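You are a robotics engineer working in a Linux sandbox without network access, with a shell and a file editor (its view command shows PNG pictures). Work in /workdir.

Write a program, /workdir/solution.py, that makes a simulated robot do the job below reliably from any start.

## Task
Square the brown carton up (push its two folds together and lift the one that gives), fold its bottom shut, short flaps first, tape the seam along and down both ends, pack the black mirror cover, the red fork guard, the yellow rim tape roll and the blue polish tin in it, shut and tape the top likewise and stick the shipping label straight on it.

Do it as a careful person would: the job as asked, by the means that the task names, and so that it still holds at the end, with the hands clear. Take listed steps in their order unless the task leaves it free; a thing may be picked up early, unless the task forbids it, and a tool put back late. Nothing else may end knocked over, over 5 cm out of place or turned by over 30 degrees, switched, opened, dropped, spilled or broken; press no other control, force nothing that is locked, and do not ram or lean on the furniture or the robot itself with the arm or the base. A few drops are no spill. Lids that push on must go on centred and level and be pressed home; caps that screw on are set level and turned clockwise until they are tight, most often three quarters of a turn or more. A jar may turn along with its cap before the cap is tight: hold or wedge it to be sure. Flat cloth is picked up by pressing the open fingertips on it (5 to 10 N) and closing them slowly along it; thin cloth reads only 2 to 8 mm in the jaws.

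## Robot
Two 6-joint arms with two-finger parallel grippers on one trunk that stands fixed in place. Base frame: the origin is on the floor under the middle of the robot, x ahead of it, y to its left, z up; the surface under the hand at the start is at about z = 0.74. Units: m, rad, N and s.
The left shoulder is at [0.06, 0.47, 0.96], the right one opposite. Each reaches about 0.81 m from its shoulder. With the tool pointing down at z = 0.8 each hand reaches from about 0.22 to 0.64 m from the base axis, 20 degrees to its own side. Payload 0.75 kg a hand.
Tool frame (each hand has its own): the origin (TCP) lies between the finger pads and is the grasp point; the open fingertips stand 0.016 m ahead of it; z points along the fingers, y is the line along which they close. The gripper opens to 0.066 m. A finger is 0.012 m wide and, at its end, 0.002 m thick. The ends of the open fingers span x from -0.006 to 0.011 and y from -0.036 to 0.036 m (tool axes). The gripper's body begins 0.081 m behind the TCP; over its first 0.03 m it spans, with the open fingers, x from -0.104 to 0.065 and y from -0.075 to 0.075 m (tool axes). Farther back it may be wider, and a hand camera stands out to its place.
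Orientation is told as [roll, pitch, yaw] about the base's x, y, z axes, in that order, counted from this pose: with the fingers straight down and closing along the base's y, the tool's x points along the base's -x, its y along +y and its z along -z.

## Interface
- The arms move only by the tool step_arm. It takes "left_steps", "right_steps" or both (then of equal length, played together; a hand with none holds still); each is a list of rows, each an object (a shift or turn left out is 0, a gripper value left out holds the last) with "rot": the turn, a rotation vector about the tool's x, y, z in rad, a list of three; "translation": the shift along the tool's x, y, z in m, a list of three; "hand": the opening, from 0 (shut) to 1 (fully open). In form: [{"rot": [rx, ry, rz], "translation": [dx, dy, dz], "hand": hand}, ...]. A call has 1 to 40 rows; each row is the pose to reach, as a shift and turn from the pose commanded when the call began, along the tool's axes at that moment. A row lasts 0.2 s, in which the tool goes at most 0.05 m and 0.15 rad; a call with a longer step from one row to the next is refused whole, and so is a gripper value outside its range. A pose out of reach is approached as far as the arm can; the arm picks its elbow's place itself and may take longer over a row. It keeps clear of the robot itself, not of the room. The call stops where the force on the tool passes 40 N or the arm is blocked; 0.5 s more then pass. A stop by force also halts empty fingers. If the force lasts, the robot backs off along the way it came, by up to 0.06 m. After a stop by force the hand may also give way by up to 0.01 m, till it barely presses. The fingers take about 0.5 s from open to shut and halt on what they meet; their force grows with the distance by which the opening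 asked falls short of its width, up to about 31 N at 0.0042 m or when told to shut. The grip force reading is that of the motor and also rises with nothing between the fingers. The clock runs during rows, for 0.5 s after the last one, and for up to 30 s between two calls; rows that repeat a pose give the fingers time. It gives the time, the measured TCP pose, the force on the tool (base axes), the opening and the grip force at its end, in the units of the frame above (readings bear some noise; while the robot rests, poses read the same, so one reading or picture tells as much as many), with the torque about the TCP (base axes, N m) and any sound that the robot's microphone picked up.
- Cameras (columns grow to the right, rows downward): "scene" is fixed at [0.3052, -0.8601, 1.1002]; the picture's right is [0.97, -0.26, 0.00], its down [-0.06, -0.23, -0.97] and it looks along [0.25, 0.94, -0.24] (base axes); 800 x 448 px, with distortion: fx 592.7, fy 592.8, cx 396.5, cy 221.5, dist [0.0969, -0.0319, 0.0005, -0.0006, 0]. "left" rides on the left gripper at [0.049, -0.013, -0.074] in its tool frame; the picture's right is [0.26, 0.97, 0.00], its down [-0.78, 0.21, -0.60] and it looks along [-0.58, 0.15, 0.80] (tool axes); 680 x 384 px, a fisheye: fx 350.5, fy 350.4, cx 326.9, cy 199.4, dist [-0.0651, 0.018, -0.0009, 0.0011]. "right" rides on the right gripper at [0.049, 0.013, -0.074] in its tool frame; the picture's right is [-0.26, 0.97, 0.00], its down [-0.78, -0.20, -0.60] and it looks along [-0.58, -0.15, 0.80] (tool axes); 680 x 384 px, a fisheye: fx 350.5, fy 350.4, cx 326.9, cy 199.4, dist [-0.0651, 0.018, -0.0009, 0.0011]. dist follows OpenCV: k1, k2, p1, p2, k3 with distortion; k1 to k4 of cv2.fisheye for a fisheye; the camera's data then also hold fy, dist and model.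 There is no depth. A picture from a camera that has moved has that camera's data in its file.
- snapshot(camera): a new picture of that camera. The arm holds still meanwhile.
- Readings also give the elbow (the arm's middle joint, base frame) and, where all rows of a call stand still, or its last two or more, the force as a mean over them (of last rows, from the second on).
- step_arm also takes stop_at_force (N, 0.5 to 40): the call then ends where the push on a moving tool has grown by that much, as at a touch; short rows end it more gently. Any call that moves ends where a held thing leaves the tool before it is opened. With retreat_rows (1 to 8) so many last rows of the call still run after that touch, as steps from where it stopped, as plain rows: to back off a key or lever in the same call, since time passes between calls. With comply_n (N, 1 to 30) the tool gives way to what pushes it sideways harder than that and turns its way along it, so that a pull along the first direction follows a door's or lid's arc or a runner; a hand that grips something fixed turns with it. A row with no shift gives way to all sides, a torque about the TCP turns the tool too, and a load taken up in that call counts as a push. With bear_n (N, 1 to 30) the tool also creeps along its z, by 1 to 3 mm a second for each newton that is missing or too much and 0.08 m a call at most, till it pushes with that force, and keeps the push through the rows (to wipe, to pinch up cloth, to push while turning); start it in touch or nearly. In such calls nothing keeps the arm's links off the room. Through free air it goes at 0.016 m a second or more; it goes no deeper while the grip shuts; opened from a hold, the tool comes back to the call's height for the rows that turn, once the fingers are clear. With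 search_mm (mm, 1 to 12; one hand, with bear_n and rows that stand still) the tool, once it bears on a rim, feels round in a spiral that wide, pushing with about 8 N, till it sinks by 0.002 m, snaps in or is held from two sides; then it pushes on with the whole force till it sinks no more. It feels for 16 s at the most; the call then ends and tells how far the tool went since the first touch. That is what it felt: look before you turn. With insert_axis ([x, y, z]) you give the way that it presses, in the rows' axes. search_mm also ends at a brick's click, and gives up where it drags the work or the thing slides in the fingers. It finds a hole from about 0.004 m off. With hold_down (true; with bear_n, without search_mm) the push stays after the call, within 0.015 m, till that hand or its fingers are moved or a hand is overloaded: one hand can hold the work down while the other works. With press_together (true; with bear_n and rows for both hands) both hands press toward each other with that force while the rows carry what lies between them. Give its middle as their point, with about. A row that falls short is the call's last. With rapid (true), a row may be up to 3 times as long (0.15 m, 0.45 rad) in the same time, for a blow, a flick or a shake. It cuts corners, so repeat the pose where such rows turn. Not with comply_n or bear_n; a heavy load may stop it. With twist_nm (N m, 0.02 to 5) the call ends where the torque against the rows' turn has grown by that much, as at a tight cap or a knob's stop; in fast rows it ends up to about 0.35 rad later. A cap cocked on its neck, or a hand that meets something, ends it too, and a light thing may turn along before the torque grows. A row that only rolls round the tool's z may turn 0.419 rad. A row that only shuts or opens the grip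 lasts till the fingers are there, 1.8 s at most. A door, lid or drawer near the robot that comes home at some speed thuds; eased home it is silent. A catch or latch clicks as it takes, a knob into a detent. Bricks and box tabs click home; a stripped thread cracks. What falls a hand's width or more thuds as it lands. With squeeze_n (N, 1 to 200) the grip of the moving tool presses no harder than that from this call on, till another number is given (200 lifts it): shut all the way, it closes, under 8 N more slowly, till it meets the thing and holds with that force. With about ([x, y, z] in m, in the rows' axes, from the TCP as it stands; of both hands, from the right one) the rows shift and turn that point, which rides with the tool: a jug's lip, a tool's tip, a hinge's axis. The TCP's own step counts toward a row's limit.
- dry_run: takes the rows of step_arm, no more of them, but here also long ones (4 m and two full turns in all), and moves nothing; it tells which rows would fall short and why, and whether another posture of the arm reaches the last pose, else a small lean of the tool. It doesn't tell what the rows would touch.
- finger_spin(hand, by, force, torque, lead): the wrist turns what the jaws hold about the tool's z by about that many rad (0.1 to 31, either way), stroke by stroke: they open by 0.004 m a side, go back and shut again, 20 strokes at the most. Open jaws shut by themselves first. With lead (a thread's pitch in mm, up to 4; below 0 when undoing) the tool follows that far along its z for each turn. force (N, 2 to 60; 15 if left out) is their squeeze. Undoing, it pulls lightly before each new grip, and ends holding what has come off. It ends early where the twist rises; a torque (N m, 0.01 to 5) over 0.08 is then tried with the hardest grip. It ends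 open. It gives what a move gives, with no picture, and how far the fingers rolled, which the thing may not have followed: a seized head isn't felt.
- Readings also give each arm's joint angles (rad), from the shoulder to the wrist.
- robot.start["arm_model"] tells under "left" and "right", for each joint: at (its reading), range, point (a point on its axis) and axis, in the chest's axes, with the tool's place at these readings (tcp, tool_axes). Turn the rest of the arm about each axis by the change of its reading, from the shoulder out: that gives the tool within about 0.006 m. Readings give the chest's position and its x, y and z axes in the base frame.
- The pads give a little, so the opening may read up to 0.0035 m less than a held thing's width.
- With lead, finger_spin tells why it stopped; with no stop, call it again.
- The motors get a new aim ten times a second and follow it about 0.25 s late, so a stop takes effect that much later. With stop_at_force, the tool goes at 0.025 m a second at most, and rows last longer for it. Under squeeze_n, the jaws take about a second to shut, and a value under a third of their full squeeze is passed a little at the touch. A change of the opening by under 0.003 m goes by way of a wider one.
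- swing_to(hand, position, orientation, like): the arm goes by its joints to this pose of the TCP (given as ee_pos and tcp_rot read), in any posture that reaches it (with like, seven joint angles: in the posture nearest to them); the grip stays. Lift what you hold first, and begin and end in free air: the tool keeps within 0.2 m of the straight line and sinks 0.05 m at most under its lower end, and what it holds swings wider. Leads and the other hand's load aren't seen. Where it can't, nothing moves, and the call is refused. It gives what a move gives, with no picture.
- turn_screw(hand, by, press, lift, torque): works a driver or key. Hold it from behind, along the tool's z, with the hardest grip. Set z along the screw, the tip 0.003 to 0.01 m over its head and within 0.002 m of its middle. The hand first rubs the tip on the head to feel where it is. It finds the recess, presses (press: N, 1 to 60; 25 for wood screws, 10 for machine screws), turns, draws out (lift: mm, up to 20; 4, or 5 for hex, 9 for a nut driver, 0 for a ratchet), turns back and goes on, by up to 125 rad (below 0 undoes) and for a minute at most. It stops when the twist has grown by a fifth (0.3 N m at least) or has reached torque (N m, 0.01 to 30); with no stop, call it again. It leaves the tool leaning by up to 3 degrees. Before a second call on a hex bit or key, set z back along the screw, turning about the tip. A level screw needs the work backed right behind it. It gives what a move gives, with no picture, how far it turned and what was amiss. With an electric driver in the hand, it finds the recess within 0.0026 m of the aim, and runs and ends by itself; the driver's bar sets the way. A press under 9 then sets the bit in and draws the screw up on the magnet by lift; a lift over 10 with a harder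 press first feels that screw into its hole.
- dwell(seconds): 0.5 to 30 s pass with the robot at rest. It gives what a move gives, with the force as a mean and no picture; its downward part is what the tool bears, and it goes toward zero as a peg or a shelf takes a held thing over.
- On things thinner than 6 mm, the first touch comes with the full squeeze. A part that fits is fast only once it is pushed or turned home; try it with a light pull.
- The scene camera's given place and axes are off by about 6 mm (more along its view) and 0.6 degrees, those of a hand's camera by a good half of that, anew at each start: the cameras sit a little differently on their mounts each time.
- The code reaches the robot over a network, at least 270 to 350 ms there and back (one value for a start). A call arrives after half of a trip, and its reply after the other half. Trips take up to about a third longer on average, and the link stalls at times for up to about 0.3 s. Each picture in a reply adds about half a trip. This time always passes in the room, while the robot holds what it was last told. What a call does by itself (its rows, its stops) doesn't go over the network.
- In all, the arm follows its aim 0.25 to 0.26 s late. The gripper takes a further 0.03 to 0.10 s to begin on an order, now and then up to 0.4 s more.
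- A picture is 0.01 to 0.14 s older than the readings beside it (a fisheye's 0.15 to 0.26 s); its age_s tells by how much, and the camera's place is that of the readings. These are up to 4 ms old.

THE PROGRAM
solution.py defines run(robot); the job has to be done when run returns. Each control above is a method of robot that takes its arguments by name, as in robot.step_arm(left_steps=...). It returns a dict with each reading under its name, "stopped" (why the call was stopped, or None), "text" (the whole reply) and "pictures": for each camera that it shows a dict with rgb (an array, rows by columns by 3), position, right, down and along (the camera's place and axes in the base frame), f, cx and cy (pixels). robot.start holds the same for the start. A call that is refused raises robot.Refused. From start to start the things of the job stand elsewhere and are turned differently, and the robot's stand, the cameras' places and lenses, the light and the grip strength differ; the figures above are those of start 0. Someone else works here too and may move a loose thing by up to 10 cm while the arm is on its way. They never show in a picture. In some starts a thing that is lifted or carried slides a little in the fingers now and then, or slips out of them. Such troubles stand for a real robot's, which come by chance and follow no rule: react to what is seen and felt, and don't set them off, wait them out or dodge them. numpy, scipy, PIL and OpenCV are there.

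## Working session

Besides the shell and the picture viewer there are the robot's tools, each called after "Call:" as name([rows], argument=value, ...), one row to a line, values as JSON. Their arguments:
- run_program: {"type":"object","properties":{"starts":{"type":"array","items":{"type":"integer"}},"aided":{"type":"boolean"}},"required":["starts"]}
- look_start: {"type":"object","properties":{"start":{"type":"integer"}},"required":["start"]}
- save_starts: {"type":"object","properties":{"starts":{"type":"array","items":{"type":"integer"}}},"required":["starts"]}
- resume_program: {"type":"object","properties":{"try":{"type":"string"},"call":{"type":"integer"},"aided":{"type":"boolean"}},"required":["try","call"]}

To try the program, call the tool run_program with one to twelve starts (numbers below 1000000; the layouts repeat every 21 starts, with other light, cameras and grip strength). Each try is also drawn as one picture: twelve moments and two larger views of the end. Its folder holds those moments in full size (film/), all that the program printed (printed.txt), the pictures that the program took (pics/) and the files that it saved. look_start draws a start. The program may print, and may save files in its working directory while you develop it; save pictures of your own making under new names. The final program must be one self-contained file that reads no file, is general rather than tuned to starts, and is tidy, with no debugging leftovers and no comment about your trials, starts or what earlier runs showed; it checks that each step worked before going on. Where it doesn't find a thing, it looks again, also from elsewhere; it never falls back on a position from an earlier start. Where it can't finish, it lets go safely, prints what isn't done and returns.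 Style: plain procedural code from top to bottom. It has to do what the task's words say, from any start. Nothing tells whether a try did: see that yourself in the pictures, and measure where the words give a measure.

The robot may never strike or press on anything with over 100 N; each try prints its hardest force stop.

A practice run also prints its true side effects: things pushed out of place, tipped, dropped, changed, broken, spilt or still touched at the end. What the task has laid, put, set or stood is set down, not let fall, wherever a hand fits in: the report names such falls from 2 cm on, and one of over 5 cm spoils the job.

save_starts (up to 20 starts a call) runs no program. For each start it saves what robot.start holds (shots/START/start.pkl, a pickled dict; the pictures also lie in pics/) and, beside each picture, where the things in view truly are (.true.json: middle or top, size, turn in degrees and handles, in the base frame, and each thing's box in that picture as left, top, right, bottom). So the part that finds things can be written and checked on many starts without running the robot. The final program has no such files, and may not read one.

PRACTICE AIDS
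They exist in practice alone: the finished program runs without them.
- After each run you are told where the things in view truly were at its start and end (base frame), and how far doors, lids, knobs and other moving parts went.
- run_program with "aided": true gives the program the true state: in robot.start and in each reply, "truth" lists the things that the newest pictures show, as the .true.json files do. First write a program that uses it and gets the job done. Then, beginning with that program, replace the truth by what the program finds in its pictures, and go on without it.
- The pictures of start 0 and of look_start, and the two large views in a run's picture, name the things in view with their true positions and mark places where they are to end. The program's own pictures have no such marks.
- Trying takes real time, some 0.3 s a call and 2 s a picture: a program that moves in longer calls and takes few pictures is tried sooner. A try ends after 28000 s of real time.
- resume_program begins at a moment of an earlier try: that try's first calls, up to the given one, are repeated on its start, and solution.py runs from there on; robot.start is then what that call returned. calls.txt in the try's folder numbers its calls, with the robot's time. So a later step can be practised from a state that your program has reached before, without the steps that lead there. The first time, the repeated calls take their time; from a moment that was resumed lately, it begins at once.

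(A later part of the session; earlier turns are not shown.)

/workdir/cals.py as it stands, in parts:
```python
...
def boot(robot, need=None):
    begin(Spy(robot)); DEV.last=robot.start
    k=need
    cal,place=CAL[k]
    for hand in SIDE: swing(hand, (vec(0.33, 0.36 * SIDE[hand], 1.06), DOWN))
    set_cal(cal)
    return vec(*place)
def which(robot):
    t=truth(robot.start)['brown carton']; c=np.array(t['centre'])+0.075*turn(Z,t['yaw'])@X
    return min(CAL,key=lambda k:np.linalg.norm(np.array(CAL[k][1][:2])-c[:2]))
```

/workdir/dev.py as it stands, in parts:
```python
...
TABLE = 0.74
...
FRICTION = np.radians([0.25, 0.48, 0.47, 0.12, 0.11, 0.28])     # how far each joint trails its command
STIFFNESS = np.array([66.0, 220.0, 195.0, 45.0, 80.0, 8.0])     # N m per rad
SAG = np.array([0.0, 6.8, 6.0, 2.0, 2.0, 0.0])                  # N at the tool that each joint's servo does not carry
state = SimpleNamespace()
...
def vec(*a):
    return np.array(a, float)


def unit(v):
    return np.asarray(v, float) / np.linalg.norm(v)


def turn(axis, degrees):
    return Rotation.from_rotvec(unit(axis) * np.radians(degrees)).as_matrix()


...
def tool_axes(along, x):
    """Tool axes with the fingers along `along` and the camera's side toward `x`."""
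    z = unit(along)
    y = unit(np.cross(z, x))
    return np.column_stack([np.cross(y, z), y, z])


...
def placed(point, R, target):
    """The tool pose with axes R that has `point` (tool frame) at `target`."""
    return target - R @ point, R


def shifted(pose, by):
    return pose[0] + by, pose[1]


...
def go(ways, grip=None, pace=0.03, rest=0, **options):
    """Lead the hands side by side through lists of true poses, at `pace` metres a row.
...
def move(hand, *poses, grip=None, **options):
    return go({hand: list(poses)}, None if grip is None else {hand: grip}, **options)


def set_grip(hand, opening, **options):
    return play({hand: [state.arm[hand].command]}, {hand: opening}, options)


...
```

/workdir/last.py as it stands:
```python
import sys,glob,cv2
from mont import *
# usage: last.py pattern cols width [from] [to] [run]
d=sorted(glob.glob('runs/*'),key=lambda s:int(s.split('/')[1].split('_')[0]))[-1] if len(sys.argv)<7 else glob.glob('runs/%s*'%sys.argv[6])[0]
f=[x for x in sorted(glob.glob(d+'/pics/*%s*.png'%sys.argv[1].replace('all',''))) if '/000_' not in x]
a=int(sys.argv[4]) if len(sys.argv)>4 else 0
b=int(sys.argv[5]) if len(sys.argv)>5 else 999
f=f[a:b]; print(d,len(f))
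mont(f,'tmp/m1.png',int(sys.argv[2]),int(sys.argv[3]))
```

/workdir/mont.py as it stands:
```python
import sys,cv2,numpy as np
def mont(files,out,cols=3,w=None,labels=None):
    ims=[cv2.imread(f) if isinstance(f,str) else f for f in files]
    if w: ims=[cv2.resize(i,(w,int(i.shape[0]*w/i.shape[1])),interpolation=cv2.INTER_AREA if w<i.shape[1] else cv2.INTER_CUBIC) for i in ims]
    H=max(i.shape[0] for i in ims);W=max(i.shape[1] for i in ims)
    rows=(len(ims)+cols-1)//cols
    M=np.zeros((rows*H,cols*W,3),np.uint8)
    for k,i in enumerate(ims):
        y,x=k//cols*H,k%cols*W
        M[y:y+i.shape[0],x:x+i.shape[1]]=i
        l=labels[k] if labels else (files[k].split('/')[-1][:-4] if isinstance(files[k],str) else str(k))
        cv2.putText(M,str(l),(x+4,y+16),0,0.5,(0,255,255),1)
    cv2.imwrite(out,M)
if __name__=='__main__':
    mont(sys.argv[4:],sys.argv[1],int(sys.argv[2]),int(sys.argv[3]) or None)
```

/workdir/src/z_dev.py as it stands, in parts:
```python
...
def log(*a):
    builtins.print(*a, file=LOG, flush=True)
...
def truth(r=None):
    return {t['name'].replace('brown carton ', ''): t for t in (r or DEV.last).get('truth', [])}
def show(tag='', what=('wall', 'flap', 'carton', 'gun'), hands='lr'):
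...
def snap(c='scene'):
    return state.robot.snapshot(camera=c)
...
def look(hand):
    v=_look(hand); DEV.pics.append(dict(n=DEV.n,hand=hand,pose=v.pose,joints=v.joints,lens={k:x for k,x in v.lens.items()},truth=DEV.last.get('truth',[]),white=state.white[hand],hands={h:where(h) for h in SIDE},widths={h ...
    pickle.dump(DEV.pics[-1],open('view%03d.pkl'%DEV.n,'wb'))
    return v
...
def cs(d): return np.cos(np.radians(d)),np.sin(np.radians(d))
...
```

```bash
cd /workdir && ./lg 160 016_start11; ./lg 160 016_start3
```

```text
/workdir/runs/016_start11
#7 T ('side', 80, 0) ('side', 86, 0) L e[1 6 0] F[-4 17 11] w50 R e[-3  0  0] F[ -6 -18   6] w50 | 
#9    F10 th2.0 L e[1 2 0] F[-2 17  3] w50 R e[ -3  -4 -10] F[  1 -15  -4] w50 | carton [0.296, 0.179, 0.744] y-89 t1
#11    F15 th2.0 L e[2 2 0] F[ 0 23  0] w50 R e[-1 -4 -8] F[  3 -18  -3] w50 | carton [0.297, 0.179, 0.744] y-89 t1
#13    F20 th2.0 L e[2 2 0] F[ 0 28 -2] w50 R e[ 0 -4 -8] F[  3 -22  -3] w50 | carton [0.298, 0.179, 0.745] y-89 t1
#15    F25 th2.0 L e[2 2 0] F[-1 35  0] w50 R e[ 0 -4 -8] F[  2 -32  -2] w50 | carton [0.298, 0.179, 0.745] y-89 t1
   !! #16 ['stopped in row 2 (right hand): the force on the tool passed its limit at 40 N (the readings are from after the stop); the commanded pose is now the 
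#17    F29 th2.0 L e[0 0 0] F[-1 -1  0] w50 R e[0 0 0] F[-2 -4  1] w50 | carton [0.297, 0.179, 0.742] y-88 t0
#23 T ('side', 67, 0) ('side', 86, 0) L e[2 7 0] F[-9 22 19] w49 R e[-4  1  0] F[ -4 -13   5] w50 | 
#25    F10 th2.0 L e[2 7 0] F[-10  24  17] w49 R e[-4  2 -4] F[ 1 -9 -5] w50 | carton [0.291, 0.184, 0.746] y-88 t2
#27    F15 th6.5 L e[3 4 1] F[-3 23  2] w50 R e[-2  0 -3] F[  2 -20  -2] w50 | carton [0.293, 0.181, 0.743] y-87 t0
   !! #34 ['stopped in row 6 (left hand): the force on the tool passed its limit at 49 N (the readings are from after the stop); the commanded pose is now the m
#34 T ('side', 67, 0) ('side', 62, 4) L e[0 0 0] F[-2 13 13] w54 R e[0 0 0] F[2 2 2] w50 | 
#36    F10 th2.0 L e[ -1 -12   7] F[ 0  1 -1] w51 R e[-9 18 11] F[ 1 -1 -3] w50 | carton [0.291, 0.175, 0.742] y-86 t0
#38    F15 th2.0 L e[ -4 -17   9] F[ 1  1 -2] w51 R e[-14  25  16] F[-1  0 -2] w50 | carton [0.291, 0.174, 0.742] y-86 t0
#40    F20 th2.0 L e[ -5 -24  11] F[ 0  1 -1] w51 R e[-22  34  22] F[ 1  0 -2] w50 | carton [0.291, 0.174, 0.742] y-86 t0
#42    F25 th2.0 L e[ -6 -29  12] F[ 0  0 -1] w51 R e[-28  41  25] F[ 0  0 -2] w50 | carton [0.291, 0.174, 0.742] y-86 t0
#44    F29 th2.0 L e[ -8 -34  13] F[-1  0 -4] w51 R e[-33  48  28] F[ 0  1 -3] w50 | carton [0.291, 0.174, 0.742] y-86 t0
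#51 T ('side', 72, 0) ('side', 72, 0) L e[2 9 0] F[-11  21  18] w49 R e[-4  5  1] F[-4 -8  1] w50 | 
#53    F10 th2.0 L e[2 5 1] F[-4 18  2] w50 R e[-4  3 -4] F[  1 -13  -4] w50 | carton [0.296, 0.199, 0.745] y-85 t2
#55    F15 th2.0 L e[2 3 0] F[-2 21 -3] w50 R e[-3  2 -4] F[  1 -19  -4] w50 | carton [0.296, 0.198, 0.745] y-85 t2
#57    F20 th2.0 L e[3 3 1] F[-2 29  0] w50 R e[-2  1 -4] F[  4 -23  -3] w50 | carton [0.296, 0.197, 0.746] y-85 t2
#59    F25 th2.0 L e[3 2 1] F[-2 35  0] w50 R e[-1  0 -4] F[  5 -30   0] w50 | carton [0.297, 0.197, 0.746] y-85 t2
   !! #60 ['stopped in row 2 (left hand): the force on the tool passed its limit at 42 N (the readings are from after the stop); the commanded pose is now the m
#61    F29 th2.0 L e[0 0 0] F[ 0 -1  0] w50 R e[0 0 0] F[-1 -2  0] w50 | carton [0.297, 0.197, 0.746] y-85 t2
/workdir/runs/016_start3
#7 T ('wedge', 62, 0) ('wedge', 70, 0) L e[1 2 0] F[-4 11  4] w0 R e[-2  0  1] F[ -6 -14   6] w0 | 
#9    F10 th2.0 L e[3 0 0] F[ 0 13  0] w0 R e[-3 -1 -7] F[  1 -13  -4] w0 | carton [0.383, 0.14, 0.745] y-91 t1
#11    F15 th2.0 L e[3 1 0] F[ 0 22 -2] w0 R e[-3 -1 -6] F[  0 -20  -2] w0 | carton [0.383, 0.141, 0.745] y-91 t1
#13    F20 th2.0 L e[3 1 0] F[ 2 26 -3] w0 R e[-3 -1 -5] F[ -2 -26  -3] w0 | carton [0.383, 0.141, 0.745] y-91 t1
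#15    F25 th6.0 L e[3 1 0] F[ 2 32 -2] w0 R e[-2  0 -5] F[ -1 -33   0] w0 | carton [0.383, 0.141, 0.742] y-91 t0
#22 T ('side', 67, 0) ('side', 62, 0) L e[0 1 0] F[-5 12  5] w50 R e[-2 -1  0] F[ -5 -13   3] w50 | 
#24    F10 th5.3 L e[1 0 0] F[-2 14  1] w50 R e[-2 -1 -6] F[ -1 -14  -5] w50 | carton [0.386, 0.136, 0.742] y-91 t0
#31 T ('pad', 60, 0) ('side', 72, 0) L e[0 0 0] F[-3 10  4] w66 R e[-2  0  0] F[ -6 -13   4] w50 | 
#33    F10 th2.0 L e[0 0 1] F[-2 13  2] w66 R e[-2  0 -6] F[  0 -12  -4] w50 | carton [0.388, 0.131, 0.745] y-92 t2
#35    F15 th2.0 L e[1 0 0] F[ 0 20  0] w66 R e[-1  0 -5] F[  2 -17  -3] w50 | carton [0.389, 0.132, 0.745] y-92 t2
#37    F20 th2.0 L e[1 0 0] F[ 2 27 -2] w66 R e[-1  0 -4] F[ -2 -27  -2] w50 | carton [0.389, 0.132, 0.746] y-92 t2
   !! #38 ['stopped in row 3 (left hand): the arm was blocked (hand on something outside); the commanded pose is now the measured one']
#39    F25 th2.0 L e[0 0 0] F[0 1 2] w66 R e[0 0 0] F[ 0 -1  0] w50 | carton [0.39, 0.132, 0.746] y-92 t2
#45 T ('side', 67, 0) ('side', 72, 0) L e[0 1 0] F[-4 12  6] w50 R e[-2 -1  0] F[ -6 -15   5] w50 | 
#47    F10 th2.0 L e[1 0 0] F[ 0 13  1] w50 R e[-3 -2 -7] F[ -1 -14  -4] w50 | carton [0.392, 0.127, 0.745] y-93 t2
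#49    F15 th2.0 L e[1 0 0] F[ 0 21 -1] w50 R e[-2 -1 -6] F[ -1 -21  -4] w50 | carton [0.393, 0.127, 0.746] y-93 t2
#51    F20 th2.0 L e[2 0 1] F[ 2 26 -1] w50 R e[-1 -1 -6] F[  0 -24  -3] w50 | carton [0.393, 0.128, 0.746] y-93 t2
   !! #52 ['stopped in row 3 (left hand): the arm was blocked (hand on something outside); the commanded pose is now the measured one']
#53    F25 th2.0 L e[0 0 0] F[0 1 2] w50 R e[0 0 0] F[ 1  0 -1] w50 | carton [0.392, 0.128, 0.746] y-93 t2
```

```bash
cd /workdir
cat > exp.py <<'E'
def square(place):
    c=vec(place[0],place[1],TABLE); u=turn(Z,place[2])@X; n=turn(Z,-90)@u
    A=c+0.179*u; C=c-0.179*u
    def H(s,p,el,F=0*Z): return (*placed(vec(-0.001,0,0.016),tool_axes(-s*u*cs(el)[0]-Z*cs(el)[1],s*u),p),F)
    a0=A+0.005*u+0.004*Z; c0=C+0.005*u+0.0075*Z
    go({'left':[H(1,a0+0.12*Z,67)],'right':[H(-1,c0-0.015*u+0.12*Z,62)]},{'left':0.75,'right':0.75})
    go({'left':[H(1,a0+0.02*Z,67)],'right':[H(-1,c0-0.015*u+0.02*Z,62)]}); show('hover',())
    go({'left':[H(1,a0,67,-2*Z)],'right':[H(-1,c0-0.015*u,62)]},pace=0.008); show('down',())
    go({'left':[H(1,a0,67,-2*Z),H(1,a0,67,-6*u-2*Z)],'right':[H(-1,c0,62),H(-1,c0,62,6*u)]},pace=0.008); snap(); show('squeeze')
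    def st(t,load=1):
        B=c0-0.0075*Z+u*(0.15*max(cs(t)[0],0)+0.01*cs(t)[1])
        a=B+0.21*u+Z*np.interp(t,[15,30,70,105],[0.004,0.007,0.011,0.04]); k=B+0.15*(-cs(t)[0]*u+cs(t)[1]*Z)+0.002*Z
        F=unit(k-a)*min(16,4/cs(t)[1])*load
        return H(1,a,np.interp(t,[20,70,105],[67,48,25]),F-Z*np.interp(t,[10,30],[1,0])),H(-1,k,np.interp(t,[10,20,40,60,80,105],[62,66,76,83,89,92]),-F)
    def both(*ts,load=1):
        P=[st(t,load) for t in ts]
        go({'left':[p[0] for p in P],'right':[p[1] for p in P]},pace=0.012,rest=1); snap(); show('arc'+str(ts[-1]))
    both(8,15)
    both(20,30)
    both(40,50,60)
    both(70,80)
    both(90,100)
    both(105)
    both(95,85,75,load=0)
    state.robot.dwell(seconds=20); snap(); show('dwell')
def gun(robot):
    g=vec(0.364,-0.271,0.769)+vec(0.0,0,0); a=turn(Z,10)@X; b=np.cross(Z,a)
    el=52
    Rt=tool_axes(vec(cs(el)[0],0,-cs(el)[1]),-X); pt=vec(-0.036,-0.015,-0.003)
    def tool(Rg,o): return o+Rg@pt,Rg@Rt
    Rg=np.column_stack([a,b,Z]); P=tool(Rg,g)
    move('right',shifted(P,0.12*Z),grip=1); move('right',P,pace=0.015); snap(); show('down',('gun',),'r')
    set_grip('right',0); snap(); show('grip',('gun',),'r')
    move('right',(*shifted(P,0.15*Z),3*Z),pace=0.015,rest=3); look('right'); snap(); show('lift',('gun',),'r'); log(truth().get('red tape gun'))
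    RL=tool_axes(vec(0,-cs(60)[0],-cs(60)[1]),Y); pl=placed(vec(0.0094,0,0.016),RL,vec(0.37,0.19,0.749))
    move('left',shifted(pl,0.08*Z),grip=1); move('left',(*pl,-8*Z),pace=0.015)
    roller=vec(0.150,-0.044,0)
    def work(x,z,al,F=0*Z):
        aa=vec(cs(al)[1],0,-cs(al)[0]); Rg=np.column_stack([aa,np.cross(-Y,aa),-Y])
        return (*tool(Rg,vec(x,0.02,z+0.012)-Rg@roller),F+3*Z)
    def step(tag,*P,pace=0.01):
        move('right',*P,pace=pace,rest=2); look('left'); snap(); show(tag,('gun','carton'),'r'); log('    ',truth().get('red tape gun',{}).get('handles'),state.reply['right_moment'])
    step('over',work(0.47,0.85,30),pace=0.02)
    step('near',work(0.47,0.77,30))
    step('press',work(0.47,0.752,30,-6*Z))
    step('drag',work(0.42,0.752,30,-6*Z))
    step('drag',work(0.36,0.752,30,-6*Z))
    step('lift',work(0.33,0.78,30))
    step('tilt',work(0.33,0.78,-10))
    step('tilt',work(0.32,0.765,-35))
    step('away',work(0.30,0.85,-20))
def run(robot):
    k=which(robot); place=boot(robot,k)
    if k==6: square(place)
    else: gun(robot)
E
./mk
```

```text
(no output)
```

Call:
run_program(starts=[6,3], aided=true)

```text
start 6: the program ran to its end; ended at 53 s after 23 calls; force stops 0; side effects: carton right is still touched; picture: runs/017_start6/film.png
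truly, at the start (base frame, m): brown carton middle [0.447, 0.105, 0.742], turned -88.0 degrees; black mirror cover middle [0.383, 0.372, 0.755], turned 114.0 degrees; brown carton inside top [0.402, 0.103, 0.818], turned -88.0 degrees; red fork guard middle [0.524, 0.421, 0.753], turned 157.0 degrees; yellow rim tape roll middle [0.654, 0.414, 0.75], turned 48.0 degrees; blue polish tin middle [0.567, 0.31, 0.754], turned 28.0 degrees; shipping label middle [0.673, -0.23, 0.815], turned -87.0 degrees; brown carton back bottom flap middle [0.363, -0.048, 0.751], turned to 0.0 degrees (shut 90.0, open 0.0); brown carton right bottom flap middle [0.368, -0.078, 0.744], turned to -0.0 degrees (shut 90.0, open 0.0); brown carton front bottom flap middle [0.358, 0.102, 0.742], turned to 0.0 degrees (shut 90.0, open 0.0); brown carton back wall middle [0.452, -0.045, 0.751], turned to 178.0 degrees (shut 90.0, open 0.0); brown carton left bottom flap middle [0.361, 0.132, 0.748], turned to 0.0 degrees (shut 90.0, open 0.0); brown carton right wall middle [0.453, -0.075, 0.744], turned to 2.0 degrees (shut 90.0, open 0.0); brown carton left wall middle [0.446, 0.135, 0.748], turned to 2.0 degrees (shut 90.0, open 0.0); brown carton back top flap middle [0.541, -0.042, 0.751], turned to 0.0 degrees (shut 90.0, open 0.0); brown carton right top flap middle [0.538, -0.072, 0.744], turned to -0.0 degrees (shut 90.0, open 0.0)
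truly, at the end (base frame, m): brown carton middle [0.449, -0.05, 0.742], turned -87.0 degrees; black mirror cover middle [0.383, 0.372, 0.755], turned 114.0 degrees; brown carton inside top [0.405, -0.052, 0.818], turned -87.0 degrees; red fork guard middle [0.524, 0.421, 0.753], turned 157.0 degrees; yellow rim tape roll middle [0.654, 0.414, 0.75], turned 48.0 degrees; shipping label middle [0.673, -0.23, 0.815], turned -87.0 degrees; brown carton left wall middle [0.444, 0.068, 0.818], turned to 98.7 degrees (shut 90.0, open 0.0); brown carton right wall middle [0.454, -0.146, 0.818], turned to 98.7 degrees (shut 90.0, open 0.0); brown carton back wall middle [0.448, -0.027, 0.894], turned to 81.3 degrees (shut 90.0, open 0.0); brown carton left top flap middle [0.529, 0.072, 0.818], turned to 0.0 degrees (shut 90.0, open 0.0); brown carton left bottom flap middle [0.359, 0.064, 0.818], turned to 0.0 degrees (shut 90.0, open 0.0); brown carton right bottom flap middle [0.369, -0.149, 0.818], turned to -0.0 degrees (shut 90.0, open 0.0); brown carton right top flap middle [0.539, -0.142, 0.818], turned to -0.0 degrees (shut 90.0, open 0.0); brown carton back bottom flap middle [0.36, -0.031, 0.894], turned to 0.0 degrees (shut 90.0, open 0.0); brown carton back top flap middle [0.537, -0.023, 0.894], turned to 0.0 degrees (shut 90.0, open 0.0); brown carton front top flap middle [0.538, -0.046, 0.742], turned to 0.2 degrees (shut 90.0, open 0.0)
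truly, parts that move: brown carton back bottom flap turns from 90 (shut) to 0 (open) degrees: 0 at the start, 0 to 0 on the way, 0 at the end; brown carton right bottom flap turns from 90 (shut) to 0 (open) degrees: -0 at the start, -0 to -0 on the way, -0 at the end; brown carton front bottom flap turns from 90 (shut) to 0 (open) degrees: 0 at the start, 0 to 0.1 on the way, 0.1 at the end; brown carton back wall turns from 90 (shut) to 0 (open) degrees: 178 at the start, 57.7 to 178 on the way, 81.3 at the end; brown carton left bottom flap turns from 90 (shut) to 0 (open) degrees: 0 at the start, 0 to 0 on the way, 0 at the end; brown carton right wall turns from 90 (shut) to 0 (open) degrees: 2 at the start, 2 to 122.3 on the way, 98.7 at the end; brown carton left wall turns from 90 (shut) to 0 (open) degrees: 2 at the start, 2 to 122.3 on the way, 98.7 at the end; brown carton back top flap turns from 90 (shut) to 0 (open) degrees: 0 at the start, 0 to 0 on the way, 0 at the end

start 3: the program ran to its end; ended at 58 s after 39 calls; force stops 0; side effects: carton left is still touched; carton left bottom is still touched; ct gun is still touched; picture: runs/017_start3/film.png
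truly, at the start (base frame, m): brown carton middle [0.38, 0.145, 0.742], turned -90.0 degrees; black mirror cover middle [0.309, 0.455, 0.755], turned -99.0 degrees; brown carton inside top [0.335, 0.145, 0.818], turned -90.0 degrees; red fork guard middle [0.476, 0.427, 0.753], turned 81.0 degrees; yellow rim tape roll middle [0.571, 0.298, 0.75], turned 113.0 degrees; blue polish tin middle [0.444, 0.308, 0.754], turned 96.0 degrees; shipping label middle [0.535, -0.185, 0.815], turned -90.0 degrees; brown carton back bottom flap middle [0.291, -0.005, 0.751], turned to 0.0 degrees (shut 90.0, open 0.0); brown carton right bottom flap middle [0.295, -0.035, 0.744], turned to -0.0 degrees (shut 90.0, open 0.0); brown carton back wall middle [0.38, -0.005, 0.751], turned to 178.0 degrees (shut 90.0, open 0.0); brown carton right wall middle [0.38, -0.035, 0.744], turned to 2.0 degrees (shut 90.0, open 0.0); brown carton front bottom flap middle [0.291, 0.145, 0.742], turned to 0.0 degrees (shut 90.0, open 0.0); brown carton left bottom flap middle [0.295, 0.175, 0.748], turned to 0.0 degrees (shut 90.0, open 0.0); brown carton back top flap middle [0.469, -0.005, 0.751], turned to 0.0 degrees (shut 90.0, open 0.0); brown carton right top flap middle [0.465, -0.035, 0.744], turned to -0.0 degrees (shut 90.0, open 0.0); brown carton left wall middle [0.38, 0.175, 0.748], turned to 2.0 degrees (shut 90.0, open 0.0)
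truly, at the end (base frame, m): brown carton middle [0.383, 0.142, 0.742], turned -90.0 degrees; black mirror cover middle [0.309, 0.455, 0.755], turned -99.0 degrees; brown carton inside top [0.338, 0.142, 0.818], turned -90.0 degrees; red fork guard middle [0.476, 0.427, 0.753], turned 81.0 degrees; yellow rim tape roll middle [0.571, 0.298, 0.75], turned 113.0 degrees; blue polish tin middle [0.444, 0.308, 0.754], turned 96.0 degrees; shipping label middle [0.535, -0.185, 0.815], turned -90.0 degrees; brown carton left wall middle [0.383, 0.172, 0.748], turned to 2.0 degrees (shut 90.0, open 0.0); red tape gun middle [0.392, 0.02, 1.002], turned 171.0 degrees; brown carton left bottom flap middle [0.298, 0.172, 0.748], turned to 0.2 degrees (shut 90.0, open 0.0); brown carton front bottom flap middle [0.294, 0.142, 0.742], turned to 0.1 degrees (shut 90.0, open 0.0); brown carton left top flap middle [0.467, 0.172, 0.748], turned to 0.0 degrees (shut 90.0, open 0.0); brown carton front top flap middle [0.471, 0.142, 0.742], turned to 0.1 degrees (shut 90.0, open 0.0); brown carton back wall middle [0.383, -0.008, 0.751], turned to 178.0 degrees (shut 90.0, open 0.0); brown carton back bottom flap middle [0.294, -0.008, 0.751], turned to 0.0 degrees (shut 90.0, open 0.0); brown carton back top flap middle [0.471, -0.008, 0.751], turned to 0.4 degrees (shut 90.0, open 0.0)
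truly, parts that move: brown carton back bottom flap turns from 90 (shut) to 0 (open) degrees: 0 at the start, 0 to 0 on the way, 0 at the end; brown carton right bottom flap turns from 90 (shut) to 0 (open) degrees: -0 at the start, -0 to -0 on the way, -0 at the end; brown carton back wall turns from 90 (shut) to 0 (open) degrees: 178 at the start, 178 to 178 on the way, 178 at the end; brown carton right wall turns from 90 (shut) to 0 (open) degrees: 2 at the start, 2 to 2 on the way, 2 at the end; brown carton front bottom flap turns from 90 (shut) to 0 (open) degrees: 0 at the start, 0 to 0.1 on the way, 0.1 at the end; brown carton left bottom flap turns from 90 (shut) to 0 (open) degrees: 0 at the start, 0 to 0.2 on the way, 0.2 at the end; brown carton back top flap turns from 90 (shut) to 0 (open) degrees: 0 at the start, 0 to 0.5 on the way, 0.4 at the end; brown carton right top flap turns from 90 (shut) to 0 (open) degrees: -0 at the start, -0 to -0 on the way, -0 at the end
```

```bash
cd /workdir && ./lg 260 017_start6; ./lg 260 017_start3; python3 last.py scene 4 450 0 99 017_start6; cp tmp/m1.png tmp/m2.png; python3 last.py all 4 500 0 99 017_start3
```

```text
/workdir/runs/017_start6
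#4 hover L e[ 0  1 -1] F[ 0 -1  1] w50 R e[-2  0 -1] F[-1 -1  2] w50 | 
#5 down L e[-2  1 -1] F[-2  1  9] w50 R e[-3  0 -2] F[-3 -2  3] w50 | 
#7 squeeze L e[0 1 0] F[-2  9  2] w50 R e[ 1 -1  1] F[ -4 -10   1] w50 | carton [0.449, 0.109, 0.743] y-88 t0, gun [0.45, -0.289, 0.769] y-4 t0, RW 2
#9 arc15 L e[0 1 1] F[-3 20 -1] w50 R e[ 0  0 -5] F[  0 -18  -2] w50 | carton [0.448, 0.108, 0.742] y-88 t0, gun [0.45, -0.289, 0.769] y-4 t0, RW 13
#11 arc30 L e[ 0  1 -1] F[1 8 2] w50 R e[ 1 -1 -3] F[  0 -10  -1] w50 | carton [0.449, 0.095, 0.743] y-88 t1, RW 29
#13 arc60 L e[1 2 0] F[-5  8  1] w50 R e[1 2 2] F[-4 -8  4] w50 | carton [0.452, 0.044, 0.746] y-88 t2, RW 62
#15 arc80 L e[-1 -1  1] F[-5  7  2] w50 R e[-1  4  2] F[-5 -7  4] w50 | carton [0.452, -0.006, 0.751] y-88 t5, RW 87
#17 arc100 L e[-4 -8  4] F[ 1 -1  1] w50 R e[-6  7 -1] F[-5 -6  1] w50 | carton [0.449, -0.038, 0.762] y-88 t11, RW 116
#19 arc105 L e[-5 -8  3] F[1 0 0] w50 R e[-6  8 -2] F[-6 -8  0] w50 | carton [0.448, -0.038, 0.763] y-88 t12, RW 122
#21 arc75 L e[-2  1 -5] F[ 4 -2 -4] w50 R e[-3  5  5] F[3 5 7] w50 | carton [0.449, -0.05, 0.742] y-87 t0, RW 99
#23 dwell L e[-2  1 -5] F[ 4 -2 -4] w50 R e[-3  5  5] F[3 5 7] w50 | carton [0.449, -0.05, 0.742] y-87 t0, RW 98
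/workdir/runs/017_start3
#5 down R e[-1  1  0] F[-2 -2  3] w66 | gun [0.364, -0.271, 0.769] y10 t0
#7 grip R e[0 4 0] F[-2  0  3] w22 | gun [0.364, -0.27, 0.769] y10 t0
#10 lift R e[-2  0 -1] F[ 0 -1 -8] w22 | gun [0.363, -0.273, 0.918] y9 t1
{'name': 'red tape gun', 'centre': [0.363, -0.273, 0.918], 'size': [0.307, 0.125, 0.058], 'yaw': 9.0, 'tilt': 1, 'foot_top_z': [0.886, 0.949], 'handles': [[0.273, -0.306, 0.919]]}
#15 over R e[-1 -1  1] F[-6 -6 -5] w22 | carton [0.382, 0.143, 0.742] y-90 t0, gun [0.436, 0.013, 1.01] y1 t91
     [[0.375, 0.012, 1.083]] [-0.1, 0.24, 0.1]
#18 near R e[0 1 3] F[ 0  0 -2] w22 | carton [0.382, 0.143, 0.742] y-90 t0, gun [0.437, 0.014, 0.932] y1 t91
     [[0.376, 0.014, 1.005]] [0.01, 0.27, 0.04]
#21 press R e[-1  0  0] F[ 0 -1  5] w22 | carton [0.382, 0.142, 0.742] y-90 t0, gun [0.436, 0.013, 0.912] y0 t90
     [[0.374, 0.013, 0.984]] [-0.07, -0.14, 0.03]
#24 drag R e[ 3 -1  0] F[4 4 1] w22 | carton [0.382, 0.142, 0.742] y-90 t0, gun [0.39, 0.012, 0.912] y0 t90
     [[0.327, 0.013, 0.983]] [0.04, -0.39, 0.12]
#27 drag R e[ 3 -1  0] F[3 4 1] w22 | carton [0.382, 0.142, 0.742] y-90 t0, gun [0.33, 0.014, 0.912] y0 t90
     [[0.268, 0.014, 0.984]] [-0.06, -0.41, 0.03]
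#30 lift R e[ 1  1 -3] F[ 4  6 -7] w22 | carton [0.382, 0.142, 0.742] y-90 t0, gun [0.298, 0.016, 0.937] y0 t90
     [[0.237, 0.016, 1.01]] [0.05, 0.22, 0.06]
   !! #31 ["right hand out of reach, approached as far as the arm can: row 1 (row 1: the arm can't take that pose from this posture; short by 0.011 m and 0.07 rad)"]
#33 tilt R e[0 0 0] F[ 2  3 -6] w22 | carton [0.382, 0.142, 0.742] y-90 t0, gun [0.297, 0.014, 0.935] y-1 t90
     [[0.237, 0.015, 1.008]] [0.08, 0.2, 0.05]
#36 tilt R e[ 2  9 30] F[-12  -8  -4] w22 | carton [0.382, 0.142, 0.742] y-90 t0, gun [0.442, 0.024, 0.898] y175 t93
     [[0.48, 0.018, 0.986]] [-0.02, -0.2, -0.02]
#39 away R e[ 1  4 21] F[ 8  7 -3] w22 | carton [0.383, 0.142, 0.742] y-90 t0, gun [0.392, 0.02, 1.002] y171 t93
     [[0.407, 0.014, 1.096]] [0.02, 0.11, 0.05]
runs/017_start6 9
runs/017_start3 22
```

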